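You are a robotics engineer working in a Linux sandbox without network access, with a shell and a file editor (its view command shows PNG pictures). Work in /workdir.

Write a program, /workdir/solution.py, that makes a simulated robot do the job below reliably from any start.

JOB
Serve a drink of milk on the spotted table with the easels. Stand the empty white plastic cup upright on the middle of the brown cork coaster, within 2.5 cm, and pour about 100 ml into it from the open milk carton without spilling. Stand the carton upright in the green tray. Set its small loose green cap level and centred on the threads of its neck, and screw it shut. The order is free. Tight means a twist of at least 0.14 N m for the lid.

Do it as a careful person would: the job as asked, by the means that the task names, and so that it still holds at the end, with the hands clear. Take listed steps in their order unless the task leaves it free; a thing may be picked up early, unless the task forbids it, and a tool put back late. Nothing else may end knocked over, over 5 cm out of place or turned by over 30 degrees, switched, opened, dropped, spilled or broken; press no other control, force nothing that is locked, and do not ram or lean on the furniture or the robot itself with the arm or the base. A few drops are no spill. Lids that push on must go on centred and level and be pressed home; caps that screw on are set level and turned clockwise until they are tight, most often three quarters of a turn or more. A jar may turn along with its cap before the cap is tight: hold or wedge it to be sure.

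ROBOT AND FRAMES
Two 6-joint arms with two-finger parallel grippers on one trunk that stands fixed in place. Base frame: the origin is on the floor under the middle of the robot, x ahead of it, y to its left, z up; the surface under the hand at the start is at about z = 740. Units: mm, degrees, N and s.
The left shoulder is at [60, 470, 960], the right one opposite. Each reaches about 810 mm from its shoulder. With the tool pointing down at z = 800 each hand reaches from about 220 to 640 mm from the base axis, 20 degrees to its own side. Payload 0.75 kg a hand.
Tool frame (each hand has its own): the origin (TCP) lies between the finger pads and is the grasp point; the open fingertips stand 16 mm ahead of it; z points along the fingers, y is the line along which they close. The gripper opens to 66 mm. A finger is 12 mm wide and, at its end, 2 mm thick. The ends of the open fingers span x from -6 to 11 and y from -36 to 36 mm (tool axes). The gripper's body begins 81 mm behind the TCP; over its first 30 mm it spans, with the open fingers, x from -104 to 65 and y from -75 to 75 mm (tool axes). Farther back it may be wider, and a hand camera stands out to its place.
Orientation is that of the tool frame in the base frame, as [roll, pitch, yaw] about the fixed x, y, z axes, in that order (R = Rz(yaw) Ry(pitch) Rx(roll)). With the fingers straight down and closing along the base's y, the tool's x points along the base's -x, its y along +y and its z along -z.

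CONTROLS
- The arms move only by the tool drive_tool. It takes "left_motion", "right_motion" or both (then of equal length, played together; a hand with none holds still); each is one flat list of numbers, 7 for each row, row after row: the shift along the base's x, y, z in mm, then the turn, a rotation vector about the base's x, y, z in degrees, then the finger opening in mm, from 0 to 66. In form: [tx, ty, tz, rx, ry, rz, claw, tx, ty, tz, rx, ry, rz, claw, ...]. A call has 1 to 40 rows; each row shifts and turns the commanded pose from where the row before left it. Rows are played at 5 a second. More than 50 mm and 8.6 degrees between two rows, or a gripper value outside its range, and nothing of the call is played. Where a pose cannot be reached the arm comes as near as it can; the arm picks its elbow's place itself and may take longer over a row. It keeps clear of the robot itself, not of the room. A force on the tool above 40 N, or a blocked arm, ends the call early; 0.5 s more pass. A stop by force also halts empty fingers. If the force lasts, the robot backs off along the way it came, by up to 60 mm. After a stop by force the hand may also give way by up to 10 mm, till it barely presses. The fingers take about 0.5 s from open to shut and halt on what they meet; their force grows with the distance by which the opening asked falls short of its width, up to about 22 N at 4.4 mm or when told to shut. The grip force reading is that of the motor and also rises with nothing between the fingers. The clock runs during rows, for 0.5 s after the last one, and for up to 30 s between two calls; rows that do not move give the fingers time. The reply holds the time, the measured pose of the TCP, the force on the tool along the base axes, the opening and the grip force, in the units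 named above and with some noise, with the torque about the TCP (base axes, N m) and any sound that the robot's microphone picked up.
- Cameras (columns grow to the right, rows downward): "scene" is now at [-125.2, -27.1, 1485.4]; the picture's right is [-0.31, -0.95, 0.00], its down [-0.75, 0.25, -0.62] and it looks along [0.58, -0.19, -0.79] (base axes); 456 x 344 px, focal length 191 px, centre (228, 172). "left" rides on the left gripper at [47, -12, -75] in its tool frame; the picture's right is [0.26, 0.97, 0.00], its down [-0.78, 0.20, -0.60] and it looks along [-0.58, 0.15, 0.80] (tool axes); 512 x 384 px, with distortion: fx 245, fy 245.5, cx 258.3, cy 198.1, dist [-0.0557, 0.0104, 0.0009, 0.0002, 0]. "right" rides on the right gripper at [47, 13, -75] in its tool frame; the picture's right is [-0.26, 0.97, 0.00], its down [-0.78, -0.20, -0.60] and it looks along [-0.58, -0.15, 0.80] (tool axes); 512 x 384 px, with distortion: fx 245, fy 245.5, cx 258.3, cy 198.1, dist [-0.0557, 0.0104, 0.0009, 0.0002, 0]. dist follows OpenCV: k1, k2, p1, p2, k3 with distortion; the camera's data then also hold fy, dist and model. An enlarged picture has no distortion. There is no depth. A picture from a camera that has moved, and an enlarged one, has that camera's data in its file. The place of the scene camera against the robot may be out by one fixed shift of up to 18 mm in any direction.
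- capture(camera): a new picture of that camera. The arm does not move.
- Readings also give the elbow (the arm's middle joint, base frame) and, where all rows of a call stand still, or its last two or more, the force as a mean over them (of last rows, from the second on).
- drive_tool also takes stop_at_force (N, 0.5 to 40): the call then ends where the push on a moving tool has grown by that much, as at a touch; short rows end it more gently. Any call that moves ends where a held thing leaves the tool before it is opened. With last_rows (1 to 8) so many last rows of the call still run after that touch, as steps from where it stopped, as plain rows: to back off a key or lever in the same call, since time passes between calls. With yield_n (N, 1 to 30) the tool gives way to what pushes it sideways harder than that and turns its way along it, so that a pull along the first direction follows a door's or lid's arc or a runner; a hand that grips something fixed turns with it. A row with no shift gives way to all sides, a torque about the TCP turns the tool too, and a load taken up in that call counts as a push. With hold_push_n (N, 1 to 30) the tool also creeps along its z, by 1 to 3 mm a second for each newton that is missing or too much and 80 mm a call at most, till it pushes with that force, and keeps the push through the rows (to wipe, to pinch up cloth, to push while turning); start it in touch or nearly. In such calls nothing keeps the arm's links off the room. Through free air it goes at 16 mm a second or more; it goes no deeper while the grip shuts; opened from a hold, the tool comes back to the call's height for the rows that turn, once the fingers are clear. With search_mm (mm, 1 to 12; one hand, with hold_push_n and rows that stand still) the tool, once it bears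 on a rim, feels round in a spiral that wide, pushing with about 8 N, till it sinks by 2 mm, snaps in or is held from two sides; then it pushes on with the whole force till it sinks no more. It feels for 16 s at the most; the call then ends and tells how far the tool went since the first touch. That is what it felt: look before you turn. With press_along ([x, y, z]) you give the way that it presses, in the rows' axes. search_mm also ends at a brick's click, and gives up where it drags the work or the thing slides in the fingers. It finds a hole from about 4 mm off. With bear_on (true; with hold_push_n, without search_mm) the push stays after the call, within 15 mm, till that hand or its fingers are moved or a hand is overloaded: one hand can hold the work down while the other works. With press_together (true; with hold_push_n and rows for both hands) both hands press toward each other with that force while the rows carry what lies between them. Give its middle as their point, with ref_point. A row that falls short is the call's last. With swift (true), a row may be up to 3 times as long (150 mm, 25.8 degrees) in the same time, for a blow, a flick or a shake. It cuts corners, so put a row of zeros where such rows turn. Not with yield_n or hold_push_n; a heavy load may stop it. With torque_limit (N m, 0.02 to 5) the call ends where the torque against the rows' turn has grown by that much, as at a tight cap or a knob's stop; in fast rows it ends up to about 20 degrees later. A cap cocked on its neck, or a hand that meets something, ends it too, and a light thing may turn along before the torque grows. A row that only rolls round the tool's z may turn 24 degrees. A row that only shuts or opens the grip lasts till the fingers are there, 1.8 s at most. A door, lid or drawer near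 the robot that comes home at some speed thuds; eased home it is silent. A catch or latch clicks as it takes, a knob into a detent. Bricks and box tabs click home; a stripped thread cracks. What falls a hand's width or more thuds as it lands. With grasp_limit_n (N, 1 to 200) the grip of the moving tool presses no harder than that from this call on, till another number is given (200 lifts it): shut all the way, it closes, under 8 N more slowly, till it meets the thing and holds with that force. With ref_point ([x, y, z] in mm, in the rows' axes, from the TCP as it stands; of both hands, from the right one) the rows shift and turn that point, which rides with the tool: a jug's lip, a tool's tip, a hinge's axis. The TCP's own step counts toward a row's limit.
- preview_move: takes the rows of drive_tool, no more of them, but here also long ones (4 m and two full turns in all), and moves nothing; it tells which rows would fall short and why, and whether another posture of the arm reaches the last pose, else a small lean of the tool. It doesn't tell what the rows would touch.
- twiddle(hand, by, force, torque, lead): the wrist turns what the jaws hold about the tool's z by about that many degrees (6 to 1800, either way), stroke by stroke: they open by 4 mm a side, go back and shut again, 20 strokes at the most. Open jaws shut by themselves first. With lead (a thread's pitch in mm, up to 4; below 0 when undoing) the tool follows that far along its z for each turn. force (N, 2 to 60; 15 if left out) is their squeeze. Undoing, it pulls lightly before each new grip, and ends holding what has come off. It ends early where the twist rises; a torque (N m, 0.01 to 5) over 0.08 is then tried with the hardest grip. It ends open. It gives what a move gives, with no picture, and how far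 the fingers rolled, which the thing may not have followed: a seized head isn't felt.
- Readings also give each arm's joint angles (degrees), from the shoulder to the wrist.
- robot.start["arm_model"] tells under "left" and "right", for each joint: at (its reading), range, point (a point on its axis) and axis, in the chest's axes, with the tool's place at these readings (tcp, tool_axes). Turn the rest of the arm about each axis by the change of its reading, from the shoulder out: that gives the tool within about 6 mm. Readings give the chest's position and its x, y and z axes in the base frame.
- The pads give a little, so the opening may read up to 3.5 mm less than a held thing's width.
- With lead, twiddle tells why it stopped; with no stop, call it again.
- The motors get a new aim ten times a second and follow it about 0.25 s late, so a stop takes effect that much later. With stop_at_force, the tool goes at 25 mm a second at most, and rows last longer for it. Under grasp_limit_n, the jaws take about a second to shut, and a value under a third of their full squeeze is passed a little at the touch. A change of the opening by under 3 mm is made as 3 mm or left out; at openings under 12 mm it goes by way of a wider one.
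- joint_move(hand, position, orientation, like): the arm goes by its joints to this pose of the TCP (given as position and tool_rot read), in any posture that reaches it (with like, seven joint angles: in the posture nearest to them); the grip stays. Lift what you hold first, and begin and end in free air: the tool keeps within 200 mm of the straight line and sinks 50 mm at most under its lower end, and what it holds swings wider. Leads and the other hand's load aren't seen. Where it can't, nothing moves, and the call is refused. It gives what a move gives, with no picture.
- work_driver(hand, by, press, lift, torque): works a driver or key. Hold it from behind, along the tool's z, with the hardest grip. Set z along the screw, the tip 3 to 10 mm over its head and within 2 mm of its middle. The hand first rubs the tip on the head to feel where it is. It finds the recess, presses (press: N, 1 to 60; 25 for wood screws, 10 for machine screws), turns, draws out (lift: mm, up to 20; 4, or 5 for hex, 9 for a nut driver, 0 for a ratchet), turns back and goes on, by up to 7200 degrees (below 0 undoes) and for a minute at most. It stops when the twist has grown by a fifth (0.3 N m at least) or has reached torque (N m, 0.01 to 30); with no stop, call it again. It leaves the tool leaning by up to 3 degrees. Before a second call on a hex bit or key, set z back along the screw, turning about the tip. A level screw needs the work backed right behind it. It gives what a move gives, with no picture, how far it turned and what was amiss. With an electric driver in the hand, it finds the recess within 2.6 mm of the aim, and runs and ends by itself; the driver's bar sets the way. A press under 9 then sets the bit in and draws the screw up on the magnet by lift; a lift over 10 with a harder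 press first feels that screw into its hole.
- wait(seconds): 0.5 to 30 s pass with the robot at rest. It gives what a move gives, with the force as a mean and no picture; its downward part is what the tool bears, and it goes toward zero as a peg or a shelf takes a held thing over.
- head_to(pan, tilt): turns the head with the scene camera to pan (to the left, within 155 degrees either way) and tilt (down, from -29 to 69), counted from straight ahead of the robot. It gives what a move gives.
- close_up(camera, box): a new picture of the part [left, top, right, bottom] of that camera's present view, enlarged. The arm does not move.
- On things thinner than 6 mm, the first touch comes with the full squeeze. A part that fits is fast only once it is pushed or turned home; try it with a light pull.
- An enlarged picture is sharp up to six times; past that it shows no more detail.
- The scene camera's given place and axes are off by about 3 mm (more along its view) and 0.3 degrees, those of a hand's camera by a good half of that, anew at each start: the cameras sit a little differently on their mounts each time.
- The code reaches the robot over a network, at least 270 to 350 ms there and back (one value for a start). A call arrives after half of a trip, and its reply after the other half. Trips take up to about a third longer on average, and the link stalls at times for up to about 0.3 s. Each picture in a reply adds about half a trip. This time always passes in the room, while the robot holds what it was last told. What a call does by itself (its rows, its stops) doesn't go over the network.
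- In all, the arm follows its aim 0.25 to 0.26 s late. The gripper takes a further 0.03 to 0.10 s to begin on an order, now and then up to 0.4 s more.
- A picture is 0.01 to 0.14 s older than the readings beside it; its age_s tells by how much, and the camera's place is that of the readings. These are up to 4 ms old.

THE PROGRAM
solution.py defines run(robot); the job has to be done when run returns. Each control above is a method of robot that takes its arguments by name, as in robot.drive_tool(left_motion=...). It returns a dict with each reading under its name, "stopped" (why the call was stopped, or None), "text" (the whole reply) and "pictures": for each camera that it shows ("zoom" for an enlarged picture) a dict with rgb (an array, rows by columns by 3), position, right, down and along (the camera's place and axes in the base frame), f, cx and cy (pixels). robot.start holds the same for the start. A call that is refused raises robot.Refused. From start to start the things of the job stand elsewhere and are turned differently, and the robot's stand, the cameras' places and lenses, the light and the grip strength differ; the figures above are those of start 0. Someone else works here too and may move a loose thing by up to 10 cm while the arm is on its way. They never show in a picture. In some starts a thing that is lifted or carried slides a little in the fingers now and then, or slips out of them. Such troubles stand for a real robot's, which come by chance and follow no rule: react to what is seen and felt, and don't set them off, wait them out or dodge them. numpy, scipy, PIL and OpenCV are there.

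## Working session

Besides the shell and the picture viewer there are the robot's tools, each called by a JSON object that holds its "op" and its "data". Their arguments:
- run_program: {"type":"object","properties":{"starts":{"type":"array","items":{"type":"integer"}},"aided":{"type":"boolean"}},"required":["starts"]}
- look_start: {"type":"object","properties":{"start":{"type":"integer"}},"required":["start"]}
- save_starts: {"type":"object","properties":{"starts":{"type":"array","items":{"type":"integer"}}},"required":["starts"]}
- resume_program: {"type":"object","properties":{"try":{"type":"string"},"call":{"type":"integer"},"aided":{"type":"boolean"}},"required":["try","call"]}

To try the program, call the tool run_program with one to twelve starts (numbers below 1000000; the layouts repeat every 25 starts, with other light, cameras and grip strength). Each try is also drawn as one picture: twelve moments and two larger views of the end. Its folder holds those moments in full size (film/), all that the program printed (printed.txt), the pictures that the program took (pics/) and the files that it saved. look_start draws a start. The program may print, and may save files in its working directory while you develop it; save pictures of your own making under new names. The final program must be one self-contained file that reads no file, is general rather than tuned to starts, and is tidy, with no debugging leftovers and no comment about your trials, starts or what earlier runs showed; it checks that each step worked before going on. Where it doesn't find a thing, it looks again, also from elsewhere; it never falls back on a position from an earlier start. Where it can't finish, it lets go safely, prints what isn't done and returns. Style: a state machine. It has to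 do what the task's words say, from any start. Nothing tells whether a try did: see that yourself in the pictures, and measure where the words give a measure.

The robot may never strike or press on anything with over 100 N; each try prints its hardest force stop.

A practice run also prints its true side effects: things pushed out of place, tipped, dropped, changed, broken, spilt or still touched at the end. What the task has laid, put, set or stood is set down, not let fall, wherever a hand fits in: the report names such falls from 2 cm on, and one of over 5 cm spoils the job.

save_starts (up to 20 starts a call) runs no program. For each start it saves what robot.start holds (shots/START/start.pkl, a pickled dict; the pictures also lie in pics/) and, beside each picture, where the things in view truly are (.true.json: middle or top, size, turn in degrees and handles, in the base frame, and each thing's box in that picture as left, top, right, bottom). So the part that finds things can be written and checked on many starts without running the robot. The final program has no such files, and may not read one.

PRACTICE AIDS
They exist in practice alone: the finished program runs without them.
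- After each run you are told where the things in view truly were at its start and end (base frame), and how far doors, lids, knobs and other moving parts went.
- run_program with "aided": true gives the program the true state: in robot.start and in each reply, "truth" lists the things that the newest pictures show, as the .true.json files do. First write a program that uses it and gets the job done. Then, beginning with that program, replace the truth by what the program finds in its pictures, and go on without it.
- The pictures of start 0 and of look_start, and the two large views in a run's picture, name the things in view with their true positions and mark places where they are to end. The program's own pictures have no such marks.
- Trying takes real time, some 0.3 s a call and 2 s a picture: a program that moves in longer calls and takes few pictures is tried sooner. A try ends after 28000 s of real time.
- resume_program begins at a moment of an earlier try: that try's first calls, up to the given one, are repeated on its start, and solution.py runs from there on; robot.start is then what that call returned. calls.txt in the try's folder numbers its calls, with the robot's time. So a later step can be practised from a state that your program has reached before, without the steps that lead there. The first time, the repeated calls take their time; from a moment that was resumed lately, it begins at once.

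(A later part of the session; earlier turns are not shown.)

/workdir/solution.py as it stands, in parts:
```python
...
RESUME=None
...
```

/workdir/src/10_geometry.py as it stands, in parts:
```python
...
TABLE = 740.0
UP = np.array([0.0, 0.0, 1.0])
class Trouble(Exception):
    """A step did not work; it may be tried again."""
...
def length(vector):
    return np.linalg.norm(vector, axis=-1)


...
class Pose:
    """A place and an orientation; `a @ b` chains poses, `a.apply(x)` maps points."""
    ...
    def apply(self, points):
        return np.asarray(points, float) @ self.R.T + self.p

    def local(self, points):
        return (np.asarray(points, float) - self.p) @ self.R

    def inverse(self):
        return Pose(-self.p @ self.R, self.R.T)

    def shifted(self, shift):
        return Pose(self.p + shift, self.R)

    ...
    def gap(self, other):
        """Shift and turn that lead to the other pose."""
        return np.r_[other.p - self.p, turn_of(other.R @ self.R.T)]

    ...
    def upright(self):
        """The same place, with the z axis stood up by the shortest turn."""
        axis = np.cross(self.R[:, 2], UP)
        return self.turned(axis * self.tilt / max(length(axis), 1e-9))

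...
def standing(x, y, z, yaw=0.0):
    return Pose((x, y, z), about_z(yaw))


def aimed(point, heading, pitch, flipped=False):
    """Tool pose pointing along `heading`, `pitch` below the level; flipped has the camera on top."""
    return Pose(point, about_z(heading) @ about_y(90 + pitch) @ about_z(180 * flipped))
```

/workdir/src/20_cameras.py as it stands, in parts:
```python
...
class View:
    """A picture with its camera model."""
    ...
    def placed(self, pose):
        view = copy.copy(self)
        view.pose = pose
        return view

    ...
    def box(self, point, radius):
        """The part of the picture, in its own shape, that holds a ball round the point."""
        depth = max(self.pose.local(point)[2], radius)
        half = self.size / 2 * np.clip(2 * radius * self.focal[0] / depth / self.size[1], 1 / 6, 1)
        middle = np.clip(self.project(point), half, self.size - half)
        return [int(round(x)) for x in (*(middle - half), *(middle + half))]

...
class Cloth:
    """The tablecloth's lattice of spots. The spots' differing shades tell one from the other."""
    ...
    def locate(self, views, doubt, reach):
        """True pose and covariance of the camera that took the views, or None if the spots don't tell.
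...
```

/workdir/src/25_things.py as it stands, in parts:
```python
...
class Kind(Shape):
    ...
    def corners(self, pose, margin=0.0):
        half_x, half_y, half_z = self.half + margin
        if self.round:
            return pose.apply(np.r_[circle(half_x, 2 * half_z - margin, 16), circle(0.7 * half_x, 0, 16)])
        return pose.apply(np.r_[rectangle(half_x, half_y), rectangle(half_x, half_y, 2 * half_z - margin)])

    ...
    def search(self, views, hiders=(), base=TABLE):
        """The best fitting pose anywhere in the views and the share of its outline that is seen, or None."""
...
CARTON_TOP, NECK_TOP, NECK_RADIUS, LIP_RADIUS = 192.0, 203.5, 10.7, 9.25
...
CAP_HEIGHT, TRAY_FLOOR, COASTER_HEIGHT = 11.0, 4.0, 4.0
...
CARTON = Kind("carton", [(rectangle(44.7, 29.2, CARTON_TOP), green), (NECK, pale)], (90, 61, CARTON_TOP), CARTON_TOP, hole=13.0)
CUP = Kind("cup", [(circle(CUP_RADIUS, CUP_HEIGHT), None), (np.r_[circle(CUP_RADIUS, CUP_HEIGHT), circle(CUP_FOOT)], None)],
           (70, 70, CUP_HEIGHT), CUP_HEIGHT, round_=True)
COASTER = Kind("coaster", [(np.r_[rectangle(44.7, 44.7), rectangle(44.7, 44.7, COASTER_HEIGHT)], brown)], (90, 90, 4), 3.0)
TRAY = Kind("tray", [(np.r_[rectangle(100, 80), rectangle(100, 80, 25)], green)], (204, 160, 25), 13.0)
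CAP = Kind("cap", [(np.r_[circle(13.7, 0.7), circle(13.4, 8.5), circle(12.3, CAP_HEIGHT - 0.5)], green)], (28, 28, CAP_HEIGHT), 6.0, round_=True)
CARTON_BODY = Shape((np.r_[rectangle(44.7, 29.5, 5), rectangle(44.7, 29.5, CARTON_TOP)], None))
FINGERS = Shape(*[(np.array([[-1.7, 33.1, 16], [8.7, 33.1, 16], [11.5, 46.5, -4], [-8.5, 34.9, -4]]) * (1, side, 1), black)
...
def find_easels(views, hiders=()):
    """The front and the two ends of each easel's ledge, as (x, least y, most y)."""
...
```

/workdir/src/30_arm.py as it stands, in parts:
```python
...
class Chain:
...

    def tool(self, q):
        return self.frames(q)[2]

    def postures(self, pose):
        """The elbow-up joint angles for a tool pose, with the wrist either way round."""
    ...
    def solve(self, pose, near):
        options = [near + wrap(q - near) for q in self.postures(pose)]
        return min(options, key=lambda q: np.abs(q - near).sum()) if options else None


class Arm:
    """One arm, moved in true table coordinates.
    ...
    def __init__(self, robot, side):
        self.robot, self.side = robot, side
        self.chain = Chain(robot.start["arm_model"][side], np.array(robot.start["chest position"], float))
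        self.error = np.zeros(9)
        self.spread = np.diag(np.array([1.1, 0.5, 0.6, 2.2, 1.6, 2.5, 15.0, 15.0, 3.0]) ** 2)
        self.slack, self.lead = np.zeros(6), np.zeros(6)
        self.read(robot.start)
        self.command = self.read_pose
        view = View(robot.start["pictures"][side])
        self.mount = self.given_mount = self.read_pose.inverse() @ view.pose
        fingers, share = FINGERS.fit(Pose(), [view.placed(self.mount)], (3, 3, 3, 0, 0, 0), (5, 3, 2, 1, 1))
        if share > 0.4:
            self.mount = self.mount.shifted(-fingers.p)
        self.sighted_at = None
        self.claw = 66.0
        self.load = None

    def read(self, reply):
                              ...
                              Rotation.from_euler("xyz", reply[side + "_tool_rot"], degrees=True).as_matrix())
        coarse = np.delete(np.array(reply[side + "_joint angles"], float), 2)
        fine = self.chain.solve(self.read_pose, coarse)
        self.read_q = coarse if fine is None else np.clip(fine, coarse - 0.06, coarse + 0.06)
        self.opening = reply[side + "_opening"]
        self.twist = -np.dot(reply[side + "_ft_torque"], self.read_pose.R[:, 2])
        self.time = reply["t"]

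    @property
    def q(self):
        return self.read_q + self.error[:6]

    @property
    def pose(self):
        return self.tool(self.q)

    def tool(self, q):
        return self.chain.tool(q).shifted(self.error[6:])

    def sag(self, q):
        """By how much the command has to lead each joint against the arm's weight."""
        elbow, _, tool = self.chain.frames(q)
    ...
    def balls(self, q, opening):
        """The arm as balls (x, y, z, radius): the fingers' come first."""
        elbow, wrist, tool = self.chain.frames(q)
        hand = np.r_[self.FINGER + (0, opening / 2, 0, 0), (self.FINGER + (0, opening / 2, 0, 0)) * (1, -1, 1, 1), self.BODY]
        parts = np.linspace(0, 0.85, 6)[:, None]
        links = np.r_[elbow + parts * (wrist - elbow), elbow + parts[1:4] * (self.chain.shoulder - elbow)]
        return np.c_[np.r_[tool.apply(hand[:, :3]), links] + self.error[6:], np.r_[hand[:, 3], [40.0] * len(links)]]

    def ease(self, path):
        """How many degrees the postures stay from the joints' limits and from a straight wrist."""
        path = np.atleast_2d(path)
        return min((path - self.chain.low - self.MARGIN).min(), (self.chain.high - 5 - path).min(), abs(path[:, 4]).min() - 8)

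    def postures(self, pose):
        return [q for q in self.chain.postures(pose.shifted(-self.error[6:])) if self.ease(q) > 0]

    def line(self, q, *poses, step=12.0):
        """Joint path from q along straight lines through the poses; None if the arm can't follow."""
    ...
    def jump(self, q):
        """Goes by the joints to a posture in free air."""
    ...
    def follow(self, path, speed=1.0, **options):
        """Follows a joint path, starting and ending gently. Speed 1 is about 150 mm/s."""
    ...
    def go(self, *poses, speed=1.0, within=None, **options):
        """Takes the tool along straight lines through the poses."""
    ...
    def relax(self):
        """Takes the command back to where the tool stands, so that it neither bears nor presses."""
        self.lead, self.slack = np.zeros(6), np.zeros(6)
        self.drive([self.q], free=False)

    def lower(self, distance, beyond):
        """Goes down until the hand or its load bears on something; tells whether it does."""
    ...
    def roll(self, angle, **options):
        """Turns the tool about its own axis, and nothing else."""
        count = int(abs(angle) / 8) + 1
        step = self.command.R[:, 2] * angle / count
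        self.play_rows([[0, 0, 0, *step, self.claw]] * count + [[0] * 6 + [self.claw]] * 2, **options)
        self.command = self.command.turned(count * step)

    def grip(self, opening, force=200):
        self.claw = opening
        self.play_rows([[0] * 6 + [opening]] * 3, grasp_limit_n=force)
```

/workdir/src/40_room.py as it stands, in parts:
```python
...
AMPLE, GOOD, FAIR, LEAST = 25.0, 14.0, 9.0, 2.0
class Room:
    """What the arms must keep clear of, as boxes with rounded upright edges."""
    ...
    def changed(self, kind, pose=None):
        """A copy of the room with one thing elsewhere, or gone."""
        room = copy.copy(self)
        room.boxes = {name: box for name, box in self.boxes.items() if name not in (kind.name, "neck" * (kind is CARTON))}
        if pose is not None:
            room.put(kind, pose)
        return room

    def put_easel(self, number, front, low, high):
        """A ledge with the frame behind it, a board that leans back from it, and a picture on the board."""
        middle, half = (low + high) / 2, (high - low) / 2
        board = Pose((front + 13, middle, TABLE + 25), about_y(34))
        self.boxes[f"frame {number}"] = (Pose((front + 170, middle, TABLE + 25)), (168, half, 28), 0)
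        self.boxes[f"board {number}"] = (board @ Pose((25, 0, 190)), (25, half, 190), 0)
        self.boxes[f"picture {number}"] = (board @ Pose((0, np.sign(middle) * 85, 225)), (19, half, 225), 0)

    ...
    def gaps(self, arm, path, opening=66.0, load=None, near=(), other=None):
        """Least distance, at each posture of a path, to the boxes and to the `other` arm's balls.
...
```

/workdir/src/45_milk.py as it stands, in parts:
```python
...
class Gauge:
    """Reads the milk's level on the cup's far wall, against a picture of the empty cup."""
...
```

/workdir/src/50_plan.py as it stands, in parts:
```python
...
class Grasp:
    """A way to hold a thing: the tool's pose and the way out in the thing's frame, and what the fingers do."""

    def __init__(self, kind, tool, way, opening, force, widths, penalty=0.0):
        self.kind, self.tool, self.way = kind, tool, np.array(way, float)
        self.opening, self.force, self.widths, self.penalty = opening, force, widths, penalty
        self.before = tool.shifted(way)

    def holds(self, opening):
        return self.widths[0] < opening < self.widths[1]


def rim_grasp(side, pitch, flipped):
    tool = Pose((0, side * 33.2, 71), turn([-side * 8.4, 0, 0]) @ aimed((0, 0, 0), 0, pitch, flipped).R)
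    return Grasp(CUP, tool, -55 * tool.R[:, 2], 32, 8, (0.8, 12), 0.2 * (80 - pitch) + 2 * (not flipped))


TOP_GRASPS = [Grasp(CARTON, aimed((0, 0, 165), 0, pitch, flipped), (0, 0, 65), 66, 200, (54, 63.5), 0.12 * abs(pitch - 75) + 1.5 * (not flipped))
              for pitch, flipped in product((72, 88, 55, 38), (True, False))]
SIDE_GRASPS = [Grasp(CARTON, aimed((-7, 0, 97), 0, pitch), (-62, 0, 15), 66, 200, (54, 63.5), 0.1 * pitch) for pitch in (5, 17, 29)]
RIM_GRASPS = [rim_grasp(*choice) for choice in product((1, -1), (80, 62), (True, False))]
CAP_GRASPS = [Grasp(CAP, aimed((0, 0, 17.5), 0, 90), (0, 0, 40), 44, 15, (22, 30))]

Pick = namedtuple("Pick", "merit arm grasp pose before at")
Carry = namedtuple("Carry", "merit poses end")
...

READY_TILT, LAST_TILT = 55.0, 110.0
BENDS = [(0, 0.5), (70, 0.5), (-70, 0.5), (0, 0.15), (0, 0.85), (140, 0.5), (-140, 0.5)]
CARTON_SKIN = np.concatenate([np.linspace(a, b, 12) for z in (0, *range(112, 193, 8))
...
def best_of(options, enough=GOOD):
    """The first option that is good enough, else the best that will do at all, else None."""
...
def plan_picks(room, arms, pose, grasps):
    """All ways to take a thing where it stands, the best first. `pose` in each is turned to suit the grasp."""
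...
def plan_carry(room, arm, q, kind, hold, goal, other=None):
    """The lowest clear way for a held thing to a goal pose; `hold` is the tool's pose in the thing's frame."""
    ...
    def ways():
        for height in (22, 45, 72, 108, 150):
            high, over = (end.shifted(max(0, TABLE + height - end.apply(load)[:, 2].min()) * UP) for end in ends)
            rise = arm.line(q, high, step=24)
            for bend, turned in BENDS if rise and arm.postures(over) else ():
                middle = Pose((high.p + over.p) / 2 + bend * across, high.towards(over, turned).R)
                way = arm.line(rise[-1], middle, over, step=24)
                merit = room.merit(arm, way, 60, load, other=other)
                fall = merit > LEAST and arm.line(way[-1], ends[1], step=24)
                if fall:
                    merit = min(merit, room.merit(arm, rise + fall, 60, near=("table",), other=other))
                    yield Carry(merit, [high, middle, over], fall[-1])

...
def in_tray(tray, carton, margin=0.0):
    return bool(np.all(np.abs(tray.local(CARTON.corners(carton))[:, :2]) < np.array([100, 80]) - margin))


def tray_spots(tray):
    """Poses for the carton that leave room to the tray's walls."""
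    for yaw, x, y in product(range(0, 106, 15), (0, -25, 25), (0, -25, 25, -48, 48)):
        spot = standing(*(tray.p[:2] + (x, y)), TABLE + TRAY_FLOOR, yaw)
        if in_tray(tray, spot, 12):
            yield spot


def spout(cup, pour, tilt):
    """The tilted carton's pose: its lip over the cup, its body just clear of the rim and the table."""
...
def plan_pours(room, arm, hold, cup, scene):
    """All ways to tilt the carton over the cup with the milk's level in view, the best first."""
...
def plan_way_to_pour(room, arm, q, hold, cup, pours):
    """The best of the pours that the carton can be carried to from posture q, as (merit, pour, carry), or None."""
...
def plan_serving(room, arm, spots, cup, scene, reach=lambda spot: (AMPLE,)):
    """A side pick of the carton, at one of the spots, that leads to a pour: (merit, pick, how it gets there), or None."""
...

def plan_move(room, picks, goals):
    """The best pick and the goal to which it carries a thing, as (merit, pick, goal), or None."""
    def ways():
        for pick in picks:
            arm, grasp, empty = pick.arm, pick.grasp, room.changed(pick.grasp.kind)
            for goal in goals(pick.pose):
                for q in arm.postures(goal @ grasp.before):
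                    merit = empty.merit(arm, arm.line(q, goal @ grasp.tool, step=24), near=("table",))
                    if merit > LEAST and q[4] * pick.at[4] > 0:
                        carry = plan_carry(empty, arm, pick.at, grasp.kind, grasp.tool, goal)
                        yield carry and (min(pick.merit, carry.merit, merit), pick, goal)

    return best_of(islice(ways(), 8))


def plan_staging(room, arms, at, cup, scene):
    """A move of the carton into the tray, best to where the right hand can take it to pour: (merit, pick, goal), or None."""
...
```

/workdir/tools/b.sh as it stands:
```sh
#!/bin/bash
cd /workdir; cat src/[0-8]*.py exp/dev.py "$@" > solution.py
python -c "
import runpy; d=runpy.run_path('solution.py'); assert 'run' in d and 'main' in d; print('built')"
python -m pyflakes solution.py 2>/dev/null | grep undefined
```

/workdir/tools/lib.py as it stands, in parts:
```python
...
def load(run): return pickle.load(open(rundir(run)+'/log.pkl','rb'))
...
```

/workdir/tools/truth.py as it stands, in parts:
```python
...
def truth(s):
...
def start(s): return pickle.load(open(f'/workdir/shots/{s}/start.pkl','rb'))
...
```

```bash
cd /workdir; cat > src/60_skills.py <<'E'


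# ---------------------------------------------------------------- looking and handling

class Eyes:
    """Keeps track of where the things stand."""

    SURE = {CARTON: 0.55, CUP: 0.5, TRAY: 0.35, COASTER: 0.35, CAP: 0.55}

    def __init__(self, robot):
        self.robot, self.cloth, self.at = robot, Cloth(), {}
        self.arms = self.right, self.left = Arm(robot, "right"), Arm(robot, "left")
        self.scene = self.furniture = None

    @property
    def room(self):
        room = self.furniture
        for kind, pose in self.at.items():
            room = room.changed(kind, pose)
        return room

    def zoom(self, point, radius):
        reply = self.robot.close_up(camera="scene", box=self.scene.box(np.array(point, float), radius))
        return View(reply["pictures"]["zoom"]).placed(self.scene.pose)

    def zoom_on(self, kind, pose):
        return self.zoom(pose.apply(kind.level * UP), length(kind.half[:2]))

    def overview(self):
        return [self.zoom((430, y, TABLE), 250) for y in (260, -260)]

    def sight(self, arm):
        """A picture from a hand's camera, by which its readings are corrected as well."""
        picture = self.robot.capture(camera=arm.side)["pictures"][arm.side]
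        if not arm.load or arm.load.grasp.kind is CAP:
            arm.sight(picture, self.cloth)
        return arm.view(picture)

    def hiders(self, kind):
        """The tall things that may stand in front of this one."""
        poses = dict(self.at, **{})
        poses.update({arm.load.grasp.kind: arm.carried for arm in self.arms if arm.load})
        taller = {CARTON: (), CUP: (CARTON,)}.get(kind, (CARTON, CUP))
        return [tall.corners(poses[tall], 1) for tall in taller if tall in poses]

    def level(self, kind, pose):
        """The height on which a thing stands at that place."""
        for support, top in ((TRAY, TRAY_FLOOR), (COASTER, COASTER_HEIGHT)):
            if kind not in (TRAY, COASTER) and support in self.at:
                if np.all(np.abs(self.at[support].local(pose.p)[:2]) < support.half[:2]):
                    return TABLE + top
        return TABLE

    def confirm(self, kind, guess, view=None, extra=0.0):
        """Takes the thing's pose from a close view of the guessed place, if it shows there."""
        pose = standing(*guess.p[:2], self.level(kind, guess), guess.yaw)
        pose, share = kind.fit(pose, [view or self.zoom_on(kind, pose)], hiders=self.hiders(kind))
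        if share > self.SURE[kind] + extra:
            self.at[kind] = pose
        return share > self.SURE[kind] + extra

    def find(self, kind, views=None):
        """Looks for a thing where it was, then all over the table; tells whether it was found."""
        if kind in self.at and self.confirm(kind, self.at[kind], extra=0.12):
            return True
        found = kind.search(views or self.overview(), self.hiders(kind))
        return found is not None and self.confirm(kind, found[0])

    def still_there(self, kind):
        before = self.at[kind]
        if not self.find(kind) or length(self.at[kind].p - before.p) > 7:
            raise Trouble(f"the {kind.name} is not where it was")

    def follow_load(self, arm, shape, view, doubt, least=0.0):
        """Learns how the load lies in the hand now, if that differs by more than `least`."""
        expected = arm.carried
        pose, share = shape.fit(expected, [view], doubt)
        if share > 0.4 and length(expected.gap(pose)) > least:
            arm.load = arm.load._replace(hold=pose.inverse() @ arm.pose)


class Hands(Eyes):
    """Moves the arms about, takes things and sets them down."""

    PARKING = {"right": (250, -560, 1080), "left": (230, 400, 1080)}
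    LOOKOUTS = {"right": [(340, -230, 1060), (260, -60, 1060)], "left": [(300, 220, 1060), (330, 20, 1060)]}

    def other(self, arm):
        other = self.left if arm is self.right else self.right
        return other.balls(other.q, other.opening)

    @staticmethod
    def swing(arm, q):
        if q[4] * arm.q[4] < 0 or min(abs(q[4]), abs(arm.q[4])) < 15:
            arm.jump(q)
        else:
            arm.follow(np.linspace(arm.q, q, 20), 1.15)

    def travel(self, arm, goal, check=False):
        """Takes an empty hand to a posture; with `check`, it stops short to correct its readings."""
        route = self.room.route(arm, goal, self.other(arm))
        if route is None:
            raise Trouble("no free way for the arm")
        for q in route[:-1]:
            self.swing(arm, q)
        if check:
            pose, there = arm.tool(goal), arm.balls(goal, 0)[:, :3]
            far = [q for q in np.linspace(arm.q, goal, 60)[5:] if length(arm.balls(q, 0)[:, :3] - there).max() > 70]
            if far:
                self.swing(arm, far[-1])
                self.sight(arm)
                goal = arm.chain.solve(pose.shifted(-arm.error[6:]), goal)
        self.swing(arm, goal)

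    def hover(self, arm, point):
        """Takes an empty hand, pointing down, to a place high above the table."""
        pose = aimed(point, 0, 90)
        if length(arm.pose.gap(pose)) > 30:
            self.travel(arm, max(arm.postures(pose), key=lambda q: q[4]))

    def park(self):
        for arm in self.arms[::-1]:
            if not arm.load:
                self.hover(arm, self.PARKING[arm.side])

    def look_round(self, kind):
        """Looks for a thing with the free hands' cameras."""
        for arm in (self.arms if kind is not CAP else self.arms[::-1]):
            for point in () if arm.load else self.LOOKOUTS[arm.side]:
                self.hover(arm, point)
                view = self.sight(arm)
                found = kind.search([view], self.hiders(kind))
                if found and self.confirm(kind, found[0], view):
                    return self.park()
            self.park()
        raise Trouble(f"the {kind.name} can't be found")

    def aim(self, arm, grasp, pose):
        """The pose of a thing as the hand's camera sees it from close by."""
        kind, view = grasp.kind, self.sight(arm)
        seen, share = grasp.shape.fit(pose, [view], (5, 5, grasp.depth_doubt, 0, 0, 2 * (not kind.round)), (9, 6, 4, 2.5, 1.5, 1.5))
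        if share < 0.35:
            raise Trouble(f"the {kind.name} is not in front of the hand")
        return seen

    def take(self, pick):
        arm, grasp, pose = pick.arm, pick.grasp, pick.pose
        arm.claw = grasp.opening
        self.travel(arm, pick.before, check=True)
        arm.exit = arm.pose, grasp.opening
        for part in grasp.stops:
            pose = self.aim(arm, grasp, pose)
            arm.go(pose @ grasp.tool.shifted(part * grasp.way), speed=0.35, within=1.2 if part or grasp.kind is CAP else None)
        if length(arm.pose.p - (pose @ grasp.tool).p) > 7:
            raise Trouble(f"the fingers did not get round the {grasp.kind.name}")
        arm.grip(0, grasp.force)
        if not grasp.holds(arm.opening):
            raise Trouble(f"the {grasp.kind.name} is not between the fingers")
        arm.load, arm.exit = Load(grasp, pose.inverse() @ arm.pose, self.at.pop(grasp.kind)), None

    def carry(self, arm, carry):
        self.at.pop(arm.load.grasp.kind, None)
        arm.go(carry.poses[0], speed=0.4)
        arm.go(*carry.poses[1:], speed=0.7)
        if not arm.load.grasp.holds(arm.opening):
            raise Trouble(f"the {arm.load.grasp.kind.name} has slipped")

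    def carry_to(self, arm, goals):
        """Carries the load to above the first goal that there is a good way to; returns that goal."""
        grasp, hold, _ = arm.load
        room = self.room.changed(grasp.kind)
        ways = ((plan_carry(room, arm, arm.q, grasp.kind, hold, goal, self.other(arm)), goal) for goal in goals)
        best = best_of(carry and (carry.merit, carry, goal) for carry, goal in ways)
        if best is None:
            raise Trouble(f"no free way for the {grasp.kind.name}")
        self.carry(arm, best[1])
        return best[2]

    def set_down(self, arm, goal):
        """Lowers the load onto a place below it, until it stands there."""
        kind = arm.load.grasp.kind
        arm.go((goal @ arm.load.hold).shifted(9 * UP), speed=0.35)
        if not arm.lower(arm.carried.p[2] - goal.p[2], 5.0):
            raise Trouble(f"the {kind.name} finds nothing to stand on")
        arm.relax()
        self.at[kind] = standing(*arm.carried.p[:2], goal.p[2], arm.carried.yaw)

    def release(self, arm):
        """Opens the hand and backs it out the way it came."""
        if arm.load:
            grasp = arm.load.grasp
            arm.load, arm.exit = None, (arm.pose.shifted(arm.carried.upright().R @ grasp.way), grasp.opening)
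        if arm.exit:
            (pose, opening), arm.exit = arm.exit, None
            arm.grip(opening)
            arm.go(pose, speed=0.4)
E
cat > src/70_job.py <<'E'


# ---------------------------------------------------------------- the job

class Job(Hands):
    """The state machine. Each state is a method that returns the next one; `choose` goes by what is seen."""

    DRINK, ENOUGH, TIGHT = 100.0, 90.0, 0.24

    def __init__(self, robot):
        super().__init__(robot)
        self.gauge, self.milk, self.served, self.shut = None, 0.0, False, False
        self.goal, self.stagings = None, 0

    def work(self):
        state, troubles = self.begin, Counter()
        for _ in range(150):
            try:
                state = state()
            except (Trouble, self.robot.Refused) as trouble:
                print(f"{state.__name__}: {trouble}")
                troubles[state] += 1
                state = self.recover if troubles[state] < 5 else None
            if state is None:
                break
        self.wind_up()

    def off_centre(self):
        return length((self.at[CUP].p - self.at[COASTER].p)[:2])

    def holding(self, grasps):
        return next((arm for arm in self.arms if arm.load and arm.load.grasp in grasps), None)

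    # ---- finding out what is to do

    def begin(self):
        """Ties cameras and arms to the cloth, clears the view, and maps the furniture."""
        pictures = self.robot.start["pictures"]
        if self.scene is None and self.cloth.locate([View(pictures["scene"])], 1.0, 14):
            for arm in self.arms:
                arm.sight(pictures[arm.side], self.cloth)
        for arm in self.arms:
            arm.jump(arm.chain.solve(aimed(self.PARKING[arm.side], 0, 90), arm.q))
        self.robot.head_to(pan=0, tilt=50)
        self.scene = View(self.robot.capture(camera="scene")["pictures"]["scene"])
        views = self.overview()
        located = self.cloth.locate(views, 1.0, 17)
        if located is None:
            raise Trouble("the spotted table is not in view")
        self.scene = self.scene.placed(located[0])
        views = [view.placed(located[0]) for view in views]
        for arm in self.arms:
            if arm.sighted_at is None:
                self.sight(arm)
        for kind in KINDS:
            self.find(kind, views)
        self.furniture = Room(self.right.error[6:] * (1, 1, 0))
        for number, easel in enumerate(find_easels(views, self.hiders(CUP))):
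            self.furniture.put_easel(number, *easel)
        for kind in KINDS:
            if kind not in self.at:
                self.look_round(kind)
        return self.choose

    def survey(self):
        """Finds all things anew that no hand holds."""
        self.park()
        held = [arm.load.grasp.kind for arm in self.arms if arm.load]
        for kind in KINDS:
            if kind is CAP and self.shut:
                self.at.pop(CAP, None)
            elif kind not in held and not self.find(kind):
                self.at.pop(kind, None)
                self.look_round(kind)
        return self.choose

    def choose(self):
        cup_placed = CUP in self.at and self.off_centre() < (22 if self.milk else 14)
        carton_placed = CARTON in self.at and in_tray(self.at[TRAY], self.at[CARTON], 2)
        if self.holding(TOP_GRASPS):
            return self.set_carton
        if self.holding(RIM_GRASPS):
            return self.set_cup
        if self.holding(SIDE_GRASPS):
            if cup_placed and not self.served:
                return self.pour
            if not carton_placed:
                return self.stand_carton
            if self.shut or not self.served:
                return self.let_go
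            return self.seat_cap if self.holding(CAP_GRASPS) else self.take_cap
        if not carton_placed:
            return self.take_carton_by_top
        if not cup_placed:
            return self.take_cup
        return self.take_carton if not self.shut else None

    def recover(self):
        """Frees the hands that hold nothing any more."""
        for arm in self.arms:
            arm.read(self.robot.wait(seconds=0.5))
            if not arm.load or not arm.load.grasp.holds(arm.opening):
                self.release(arm)
        return self.survey if self.furniture else self.begin

    # ---- the carton goes into the tray first: that clears the way, and turns it for the pouring hand

    def take_carton_by_top(self):
        cup = self.at[COASTER].shifted(COASTER_HEIGHT * UP)
        move = plan_staging(self.room, self.arms, self.at, cup, self.scene)
        if move is None:
            raise Trouble("no way to move the carton")
        self.goal = self.at[TRAY].inverse() @ move[2]
        self.take(move[1])
        self.stagings += 1
        return self.set_carton

    def set_carton(self):
        arm, tray = self.holding(TOP_GRASPS), self.at[TRAY]
        goal = self.carry_to(arm, [tray @ self.goal, *islice(tray_spots(tray, 360), 0, None, 7)])
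        self.still_there(TRAY)
        self.set_down(arm, goal)
        self.release(arm)
        return self.survey

    # ---- the cup

    def cup_goals(self, cup):
        return [standing(*self.at[COASTER].p[:2], TABLE + COASTER_HEIGHT, cup.yaw + swivel) for swivel in (0, -40, 40)]

    def take_cup(self):
        move = plan_move(self.room, plan_picks(self.room, self.arms, self.at[CUP], RIM_GRASPS), self.cup_goals)
        if move is None:
            raise Trouble("no way to move the cup")
        self.take(move[1])
        return self.set_cup

    def set_cup(self):
        arm = self.holding(RIM_GRASPS)
        goal = self.carry_to(arm, self.cup_goals(arm.carried))
        self.set_down(arm, goal)
        self.release(arm)
        return self.survey

    # ---- the milk

    def take_carton(self):
        """Takes the carton by its sides: to pour from it, or to hold it while it is capped."""
        room, carton = self.room, self.at[CARTON]
        if self.served:
            plan = best_of((pick.merit, pick) for pick in plan_picks(room, [self.right], carton, SIDE_GRASPS))
        else:
            plan = plan_serving(room, self.right, [carton], self.at[CUP], self.scene)
        if plan is None or plan[0] < FAIR - 3 * self.stagings:
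            return self.take_carton_by_top
        self.take(plan[1])
        return self.choose

    def pour(self):
        arm, room = self.right, self.room.changed(CARTON)
        cup, hold = self.at[CUP], arm.load.hold
        way = plan_way_to_pour(room, arm, arm.q, hold, cup, plan_pours(room, arm, hold, cup, self.scene))
        if way is None:
            raise Trouble("no way to pour")
        _, pour, carry = way
        self.gauge = self.gauge or Gauge(cup, self.zoom_on(CUP, cup))
        self.carry(arm, carry)
        self.tilt_to(pour, READY_TILT)
        self.still_there(CUP)
        try:
            self.fill(pour)
        finally:
            if arm.load.grasp.holds(arm.opening):
                arm.go(*[spout(cup, pour, tilt) @ arm.load.hold for tilt in (70, READY_TILT)], speed=0.6)
        return self.choose

    def tilt_to(self, pour, tilt, speed=0.4):
        """Tilts the carton over the cup and looks: how it lies in the hand, and how much milk there is."""
        arm, cup = self.right, self.at[CUP]
        arm.go(spout(cup, pour, tilt) @ arm.load.hold, speed=speed)
        view = self.zoom(cup.p + 90 * UP, 60)
        self.follow_load(arm, CARTON, view, (4, 4, 4, 2, 2, 2), least=2.0)
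        return self.gauge.read(cup, view, [CARTON.corners(arm.carried, 3)])

    def fill(self, pour):
        """Tilts on by small steps, holds the flow to a trickle, and stops ahead of the mark."""
        tilt, flow = FIRST_TILT, 0.0
        self.tilt_to(pour, 65)
        while not self.served:
            since = self.right.time
            milk = self.tilt_to(pour, tilt)
            span = self.right.time - since
            milk = milk if milk > self.milk - 10 else self.milk + flow * span
            flow, self.milk = max(milk - self.milk, 0) / span, milk
            dry = tilt >= LAST_TILT and flow < 0.5
            if milk + 1.8 * flow > self.DRINK - 2 or dry:
                self.tilt_to(pour, tilt - 14, speed=1.0)
                self.robot.wait(seconds=3)
                self.milk, flow = self.tilt_to(pour, tilt - 14) or milk, 0.0
                self.served = self.milk > self.ENOUGH or dry
            else:
                wanted = np.clip((self.DRINK - milk) / 8, 2.5, 6)
                tilt = min(tilt + np.clip(0.3 * (wanted - flow), -1.5, 1.2), LAST_TILT)

    def stand_carton(self):
        arm = self.right
        self.find(TRAY)
        goal = self.carry_to(arm, plan_stands(self.room.changed(CARTON), self.arms, self.at))
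        self.follow_load(arm, CARTON, self.zoom_on(CARTON, arm.carried), (4, 4, 4, 2, 2, 2))
        self.still_there(TRAY)
        self.set_down(arm, goal)
        if not self.confirm(CARTON, self.at[CARTON]):
            raise Trouble("the carton does not stand as it should")
        return self.choose

    # ---- the cap

    def over_neck(self, _=None):
        neck = self.at[CARTON].apply(NECK_TOP * UP)
        return [standing(*neck[:2], neck[2] + 28, heading) for heading in CAP_HEADINGS]

    def take_cap(self):
        if not self.find(CAP):
            raise Trouble("the cap is not to be seen")
        picks = plan_picks(self.room, [self.left], self.at[CAP], CAP_GRASPS)
        move = plan_move(self.room, picks, self.over_neck, self.other(self.left))
        if move is None:
            return self.stand_carton
        self.take(move[1])
        return self.seat_cap

    def measure_cap(self):
        """Sees cap and neck from two sides; returns the shift that would lay the cap's rim on the neck's."""
        arm = self.left
        views = [self.sight(arm), self.zoom_on(CARTON, self.at[CARTON].shifted(20 * UP))]
        cap, share = CAP.fit(arm.carried, views, (4, 4, 4, 0.5, 0.5, 0))
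        carton, carton_share = CARTON.fit(self.at[CARTON], views, (4, 4, 4, 1, 1, 2), hiders=[CAP.corners(cap)])
        if share < 0.3 or carton_share < 0.3:
            raise Trouble("cap and neck are not both to be seen")
        arm.load, self.at[CARTON] = arm.load._replace(hold=cap.inverse() @ arm.pose), carton
        return carton.apply(NECK_TOP * UP) - cap.p

    def seat_cap(self):
        arm = self.left
        self.carry_to(arm, self.over_neck())
        level = aimed((0, 0, 0), arm.carried.yaw, 90).R
        for _ in range(4):
            for height in (12, 4):
                arm.go(Pose(self.measure_cap() + arm.pose.p + height * UP, level), speed=0.3, within=0.8)
            arm.lower(9, 3.0)
            miss = self.measure_cap()
            if miss[2] > 2.5 and length(miss[:2]) < 3:
                return self.screw_cap
            arm.go(arm.pose.shifted(14 * UP), speed=0.3)
        raise Trouble("the cap does not go onto the threads")

    def screw_cap(self):
        """Turns the cap, with a new grip where the wrist's travel ends, until its twist says tight."""
        arm, turned = self.left, 0.0
        while arm.twist < self.TIGHT:
            if turned > 1100 or not arm.load.grasp.holds(arm.opening):
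                raise Trouble("the cap does not get tight")
            travel = arm.read_q[5] - arm.chain.low[5] - 12
            if travel < 10:
                arm.relax()
                arm.grip(arm.load.grasp.opening - 6)
                arm.roll(-200)
                arm.grip(0, arm.load.grasp.force)
            else:
                step = min(travel, 45 if turned < 180 and arm.twist < 0.07 else 12)
                arm.roll(step)
                turned += step
        self.shut = True
        return self.let_go

    # ---- the end

    def let_go(self):
        for arm in self.arms[::-1]:
            if arm.load:
                arm.relax()
                self.release(arm)
        return self.survey

    def wind_up(self):
        """Puts down what is still held, and tells what is not done."""
        for arm in self.arms[::-1]:
            try:
                if arm.load and arm.load.grasp.holds(arm.opening) and arm.load.grasp.kind not in self.at:
                    self.set_down(arm, self.carry_to(arm, [arm.load.origin]))
                self.release(arm)
            except (Trouble, self.robot.Refused) as trouble:
                print(f"the {arm.side} hand could not be freed: {trouble}")
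        known = self.at.keys()
        done = {"the cup is not on the coaster": {CUP, COASTER} <= known and self.off_centre() < 25,
                f"the cup holds only {self.milk:.0f} ml": self.milk > self.ENOUGH,
                "the carton is not in the tray": {CARTON, TRAY} <= known and in_tray(self.at[TRAY], self.at[CARTON]),
                "the cap is not screwed on": self.shut}
        missing = [words for words, true in done.items() if not true]
        print("Not done: " + "; ".join(missing) if missing else f"Done: {self.milk:.0f} ml served, carton shut and in the tray.")


def run(robot):
    Job(robot).work()
E
python - <<'E'
import re
def sub(p,a,b):
    s=open(p).read(); assert a in s,(p,a); open(p,'w').write(s.replace(a,b))
sub('src/60_skills.py',"        poses = dict(self.at, **{})\n        poses.update({arm.load.grasp.kind: arm.carried for arm in self.arms if arm.load})\n","        poses = {**{arm.load.grasp.kind: arm.carried for arm in self.arms if arm.load}, **self.at}\n")
sub('src/60_skills.py',"""            arm.load, arm.exit = None, (arm.pose.shifted(arm.carried.upright().R @ grasp.way), grasp.opening)""","""            arm.load, arm.exit = None, (arm.pose @ grasp.tool.inverse() @ grasp.before, grasp.opening)""")
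sub('src/30_arm.py',"        self.load = None\n","        self.load = self.exit = None\n")
sub('src/30_arm.py',"    def tool(self, q):\n        return self.chain.tool(q).shifted","    @property\n    def carried(self):\n        return self.pose @ self.load.hold.inverse()\n\n    def tool(self, q):\n        return self.chain.tool(q).shifted")
sub('src/25_things.py',"CARTON_BODY = ","KINDS = CARTON, CUP, TRAY, COASTER, CAP\nCARTON_BODY = ")
p='src/50_plan.py'
sub(p,'''    """A way to hold a thing: the tool's pose and the way out in the thing's frame, and what the fingers do."""

    def __init__(self, kind, tool, way, opening, force, widths, penalty=0.0):
        self.kind, self.tool, self.way = kind, tool, np.array(way, float)
''','''    """A way to hold a thing: the tool's pose and the way out in the thing's frame, and what the fingers do.

    On the way in, the hand's camera looks at `shape` before each of the `stops`, which are parts of the way.
    """

    def __init__(self, kind, tool, way, opening, force, widths, penalty=0.0, stops=(0.0,), shape=None):
        self.kind, self.tool, self.way = kind, tool, np.array(way, float)
        self.stops, self.shape, self.depth_doubt = stops, shape or kind, 2.0 * (kind is CARTON)
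''')
sub(p,"0.2 * (80 - pitch) + 2 * (not flipped))","0.2 * (80 - pitch) + 2 * (not flipped), (0.6, 0))")
sub(p,"1.5 * (not flipped))\n","1.5 * (not flipped), (0.8, 0.4, 0))\n")
sub(p,"(54, 63.5), 0.1 * pitch) for pitch in (5, 17, 29)]","(54, 63.5), 0.1 * pitch, (1, 0.65, 0), CARTON_BODY)\n               for pitch in (5, 17, 29)]")
sub(p,"44, 15, (22, 30))]","44, 15, (22, 30), 0, (0.4, 0))]")
sub(p,'Pick = namedtuple','Load = namedtuple("Load", "grasp hold origin")\nPick = namedtuple')
sub(p,"READY_TILT, LAST_TILT = 55.0, 110.0\n","READY_TILT, FIRST_TILT, LAST_TILT = 55.0, 75.0, 110.0\nCAP_HEADINGS = (15, -10, 40)\n")
sub(p,"(22, 45, 72, 108, 150)","(22, 45, 72, 108, 150, 235)")
sub(p,'''def tray_spots(tray):
    """Poses for the carton that leave room to the tray's walls."""
    for yaw, x, y in product(range(0, 106, 15),''','''def tray_spots(tray, most_yaw=105):
    """Poses for the carton that leave room to the tray's walls."""
    for yaw, x, y in product(range(0, most_yaw + 1, 15),''')
sub(p,"def plan_move(room, picks, goals):","def plan_move(room, picks, goals, other=None):")
sub(p,"grasp.kind, grasp.tool, goal)\n","grasp.kind, grasp.tool, goal, other)\n")
open(p,'a').write('''

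def plan_stands(room, arms, at):
    """Places in the tray where the right hand can hold the carton while the left one caps it, the best first."""
    (right, left), stands = arms, []
    grasp, hold, _ = right.load
    for spot in tray_spots(at[TRAY]):
        there = room.changed(CARTON, spot)
        for q in right.postures(spot @ hold):
            merit = there.merit(right, right.line(q, (spot @ hold).shifted(spot.R @ grasp.way), step=24), near=("carton", "table"))
            capping = left.postures(aimed(spot.apply((NECK_TOP + 10) * UP), 0, 90))
            if merit > LEAST and q[4] * right.q[4] > 0 and capping:
                rolls = [np.r_[capping[0][:5], roll] for roll in range(-180, 180, 20)]
                merit = min(merit, there.gaps(left, rolls, 38, near=("carton", "neck"), other=right.balls(q, 60)).min())
                off_cap = length(CARTON.corners(spot)[:, :2] - at[CAP].p[:2]).min() - 85 if CAP in at else AMPLE
                stands.append((min(merit, off_cap, GOOD + 6) + 0.02 * min(off_cap, 50) + 0.03 * right.ease(q), spot))
    return [spot for _, spot in sorted(stands, key=lambda stand: -stand[0])[:12]]
''')
E
cat > exp/dev.py <<'E'


import pickle as _pickle, time as _time, traceback as _tb, io as _io, base64 as _b64, zlib as _z, sys as _sys
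np.set_printoptions(precision=1,suppress=True,linewidth=220)
NAMES=dict(carton='long life milk carton',cup='plastic cup',coaster='cork coaster back',tray='finished work tray',cap='lid')
_dbg=None; _R=None; RESUME=None
def D(*a):
    if _dbg: print(f'[{_R.n} {_R.last["t"]:.0f}]',*a,file=_dbg,flush=True)
class Logged:
    def __init__(s,robot):
        s._r=robot; s.start=robot.start; s.Refused=robot.Refused; s.log=[('start',robot.start)]; s.last=robot.start; s.n=0; s.tag=''; s.truth={}
        s._truth(robot.start)
    def _truth(s,r):
        for t in r.get('truth',[]):
            o=s.truth.get(t['name']); s.truth[t['name']]=t
            if o and t.get('centre') and t['name'] in NAMES.values() and length(np.array(o['centre'])-t['centre'])>4:
                held=[NAMES[a.load.grasp.kind.name] for a in s.job.arms if a.load] if hasattr(s,'job') else []
                if t['name'] not in held: D('   TRUTH MOVED',t['name'],o['centre'],'->',t['centre'],t['yaw'],t.get('tilt'))
    def __getattr__(s,name):
        if name=='job': raise AttributeError
        def call(**k):
            r=getattr(s._r,name)(**k); s.n+=1; s._truth(r)
            if 'left_position' in r: s.last=r
            s.log.append((name,s.tag,k,r,None if 'left_position' in r else {a:b for a,b in s.last.items() if a!='pictures'}))
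            if r.get('stopped'): D('   STOP',r['stopped'])
            for key in r:
                if 'sound' in key or 'heard' in key: D('   SOUND',key,r[key])
            return r
        return call
    def save(s): _pickle.dump(s.log,open('log.pkl','wb'))
def _globals():
    G={id(v):k for k,v in globals().items() if isinstance(v,(type,Shape))}
    for k in ('TOP_GRASPS','SIDE_GRASPS','RIM_GRASPS','CAP_GRASPS'):
        for i,g in enumerate(globals()[k]): G[id(g)]=f'{k}[{i}]'
    return G
def checkpoint(robot,name,obj):
    G=_globals()
    class P(_pickle.Pickler):
        def persistent_id(s,o): return 'ROBOT' if o is robot else G.get(id(o))
    P(open(f'cp_{robot.n}_{name}.pkl','wb')).dump((robot.n,name,obj))
def restore(robot):
    class U(_pickle.Unpickler):
        def persistent_load(s,k): return robot if k=='ROBOT' else eval(k)
    robot.n,name,obj=U(_io.BytesIO(_z.decompress(_b64.b64decode(RESUME)))).load(); return name,obj
def tr(kind):
    t=_R.truth.get(NAMES[kind.name]); return t and (t['centre'],t['yaw'],t.get('tilt'))
def _patch():
    import functools
    def wrap_(cls,name,after=None,before=None):
        f=getattr(cls,name)
        @functools.wraps(f)
        def g(*a,**k):
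            b=before and before(*a,**k); r=f(*a,**k)
            if after: after(r,b,*a,**k)
            return r
        setattr(cls,name,g)
    G=_globals()
    def st(name):
        def before(job):
            _R.tag=name; D('==',name,'cpu',round(_time.process_time()))
            if name not in('begin','choose'): checkpoint(_R,name,job)
        wrap_(Job,name,None,before)
    for n in 'begin survey recover take_carton_by_top set_carton take_cup set_cup take_carton pour stand_carton take_cap seat_cap screw_cap let_go wind_up'.split(): st(n)
    def fit(r,b,sh,pose,views,*a,**k):
        c=_sys._getframe(2).f_code.co_name
        if c in('search','__init__'): return
        _R.log.append(('cmd','fit',G.get(id(sh)),(_R.n,c,pose.p,pose.R,r[0].p,r[0].R,[(v.pose.p,v.pose.R) for v in views],r[1],k.get('hiders',()))))
        kind=sh if isinstance(sh,Kind) else CARTON
        D('  fit',G.get(id(sh)),c,f'sh {r[1]:.2f} d',pose.gap(r[0]),'mid',r[0].apply([0,0,(NECK_TOP if kind is CARTON else 2*kind.half[2])/2]),round(r[0].yaw),round(r[0].tilt),'true',tr(kind))
    wrap_(Shape,'fit',fit)
    wrap_(Kind,'search',lambda r,b,k,*a,**kw:D('  search',k.name,r and (r[0].p,round(r[1],2))))
    wrap_(Arm,'sight',lambda r,b,arm,*a:D('  sight',arm.side,r,b.gap(arm.pose)),lambda arm,*a:arm.pose)
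    wrap_(Arm,'go',lambda r,b,arm,*p,**k:D('  go',arm.side[0],p[-1].p,'gap',arm.pose.gap(p[-1]),'calls',_R.n-b,'open',arm.opening,'F',np.array(_R.last[arm.side+'_ft_force'])),lambda *a,**k:_R.n)
    wrap_(Arm,'grip',lambda r,b,arm,*a:D('  grip',arm.side[0],a,arm.opening,_R.last[arm.side+'_grip_force'],'moved',b.gap(arm.pose)[:3]),lambda arm,*a:arm.pose)
    wrap_(Arm,'roll',lambda r,b,arm,a,**k:D('  roll',round(a),'q5',round(arm.read_q[5]),'twist',round(arm.twist,2),'open',arm.opening,arm.pose.p,tr(CAP),tr(CARTON)))
    wrap_(Arm,'relax',lambda r,b,arm:D('  relax',b.gap(arm.pose)),lambda arm:arm.pose)
    wrap_(Arm,'jump',lambda r,b,arm,q:D('  jump',arm.side[0],b,'->',q),lambda arm,q:arm.q)
    wrap_(Hands,'take',None,lambda j,p:D('  pick',p.arm.side,G.get(id(p.grasp)),'yaw',round(p.pose.yaw),'merit',round(p.merit),p.at))
    wrap_(Hands,'carry',None,lambda j,arm,c:D('  carry merit',round(c.merit),[p.p for p in c.poses]))
    wrap_(Hands,'set_down',lambda r,b,j,arm,g:D('  set',arm.carried.p-g.p,tr(arm.load.grasp.kind)))
    wrap_(Job,'fill',lambda r,b,j,p:print(f'pour h{p.heading} s{p.side} m{p.merit:.0f} milk {j.milk:.0f}'),lambda j,p:D('  pour',p))
    def tilt(r,b,j,p,t,**k):
        c=j.right.carried; _R.log.append(('cmd','pour',_R.last['t'],(c.p,c.R,j.at[CUP].p,r))); D('  TILT',round(t,1),round(c.tilt,1),'ml',round(r,1))
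    wrap_(Job,'tilt_to',tilt)
    wrap_(Job,'measure_cap',lambda r,b,j:D('  MISS',r,'hold',j.left.load.hold.inverse().p))
    wrap_(Room,'put_easel',lambda r,b,room,*a:(D('  easel',np.array(a)),_R.log.append(('cmd','scene',None,(_R.job.scene.pose.p,_R.job.scene.pose.R)))))
    def tinit(self,*a): Exception.__init__(self,*a); D('!! TROUBLE',*a)
    Trouble.__init__=tinit
def main(robot):
    if RESUME:
        name,job=restore(robot); robot.job=job; job.begin,b=getattr(job,name),job.begin; job.work()
    else: robot.job=Job(robot); robot.job.work()
def run(robot):
    global _dbg,_R
    _R=robot=Logged(robot); _dbg=open('debug.txt','w'); _patch()
    try: main(robot)
    finally: robot.save(); print('calls',robot.n,'t',robot.last['t'],'cpu',round(_time.process_time()))
E
tools/b.sh
```

```text
built
```

{"op": "run_program", "data": {"starts": [0], "aided": true}}

```text
start 0: the program ran to its end; ended at 179 s after 90 calls; force stops 0; side effects: none; picture: runs/022_start0/film.png
truly, at the start (base frame, mm): plastic cup middle [535.0, -242.0, 782.0], turned 17.0 degrees; cork coaster back middle [247.0, -226.0, 742.0], turned 144.0 degrees; long life milk carton middle [414.0, -154.0, 842.0], turned 52.0 degrees; finished tray top [340.0, 40.0, 744.0], turned -90.0 degrees; finished work tray middle [340.0, 40.0, 752.0], turned -90.0 degrees; lid middle [300.0, 170.0, 745.0], turned -180.0 degrees; near table easel board middle [573.0, 178.0, 909.0], turned to 56.2 degrees (shut 20.0, open 80.0); flower painting middle [539.0, 228.0, 885.0], turned -90.0 degrees; coloured pencil middle [278.0, -349.0, 744.0], turned -160.0 degrees; pencil sketch middle [405.0, -225.0, 740.0], its own corners [[396.0, -43.0, 740.0], [231.0, -173.0, 740.0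], [414.0, -407.0, 741.0], [579.0, -277.0, 740.0]], 100% lying open; blank canvas middle [554.0, -582.0, 952.0], turned -90.0 degrees; far table easel board middle [543.0, -572.0, 909.0], turned to 56.2 degrees (shut 20.0, open 80.0)
truly, at the end (base frame, mm): plastic cup middle [535.0, -242.0, 782.0], turned 17.0 degrees; cork coaster back middle [247.0, -226.0, 742.0], turned 144.0 degrees; long life milk carton middle [320.0, 40.0, 845.0], turned 75.0 degrees; finished tray top [340.0, 40.0, 744.0], turned -90.0 degrees; flower painting middle [539.0, 228.0, 885.0], turned -90.0 degrees; lid middle [300.0, 170.0, 745.0], turned -180.0 degrees; near table easel board middle [573.0, 178.0, 909.0], turned to 56.2 degrees (shut 20.0, open 80.0)
truly, parts that move: near table easel board turns from 20 (shut) to 80 (open) degrees: 56.2 at the start, 56.2 to 56.2 on the way, 56.2 at the end; far table easel board turns from 20 (shut) to 80 (open) degrees: 56.2 at the start, 56.2 to 56.2 on the way, 56.2 at the end; far table easel stay turns from -45 (shut) to 60 (open) degrees: 0.2 at the start, 0.2 to 0.2 on the way, 0.2 at the end; near table easel stay turns from -45 (shut) to 60 (open) degrees: 0.2 at the start, 0.2 to 0.2 on the way, 0.2 at the end
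set_carton: stopped in row 11 (right hand): the held thing left the tool; the commanded pose is now the measured one
take_cup: row 1 steps farther than a row can; nothing moved
survey: row 1 steps farther than a row can; nothing moved
survey: row 1 steps farther than a row can; nothing moved
survey: row 1 steps farther than a row can; nothing moved
survey: row 1 steps farther than a row can; nothing moved
survey: row 1 steps farther than a row can; nothing moved
Not done: the cup is not on the coaster; the cup holds only 0 ml; the cap is not screwed on
calls 84 t 178.4 cpu 19
```

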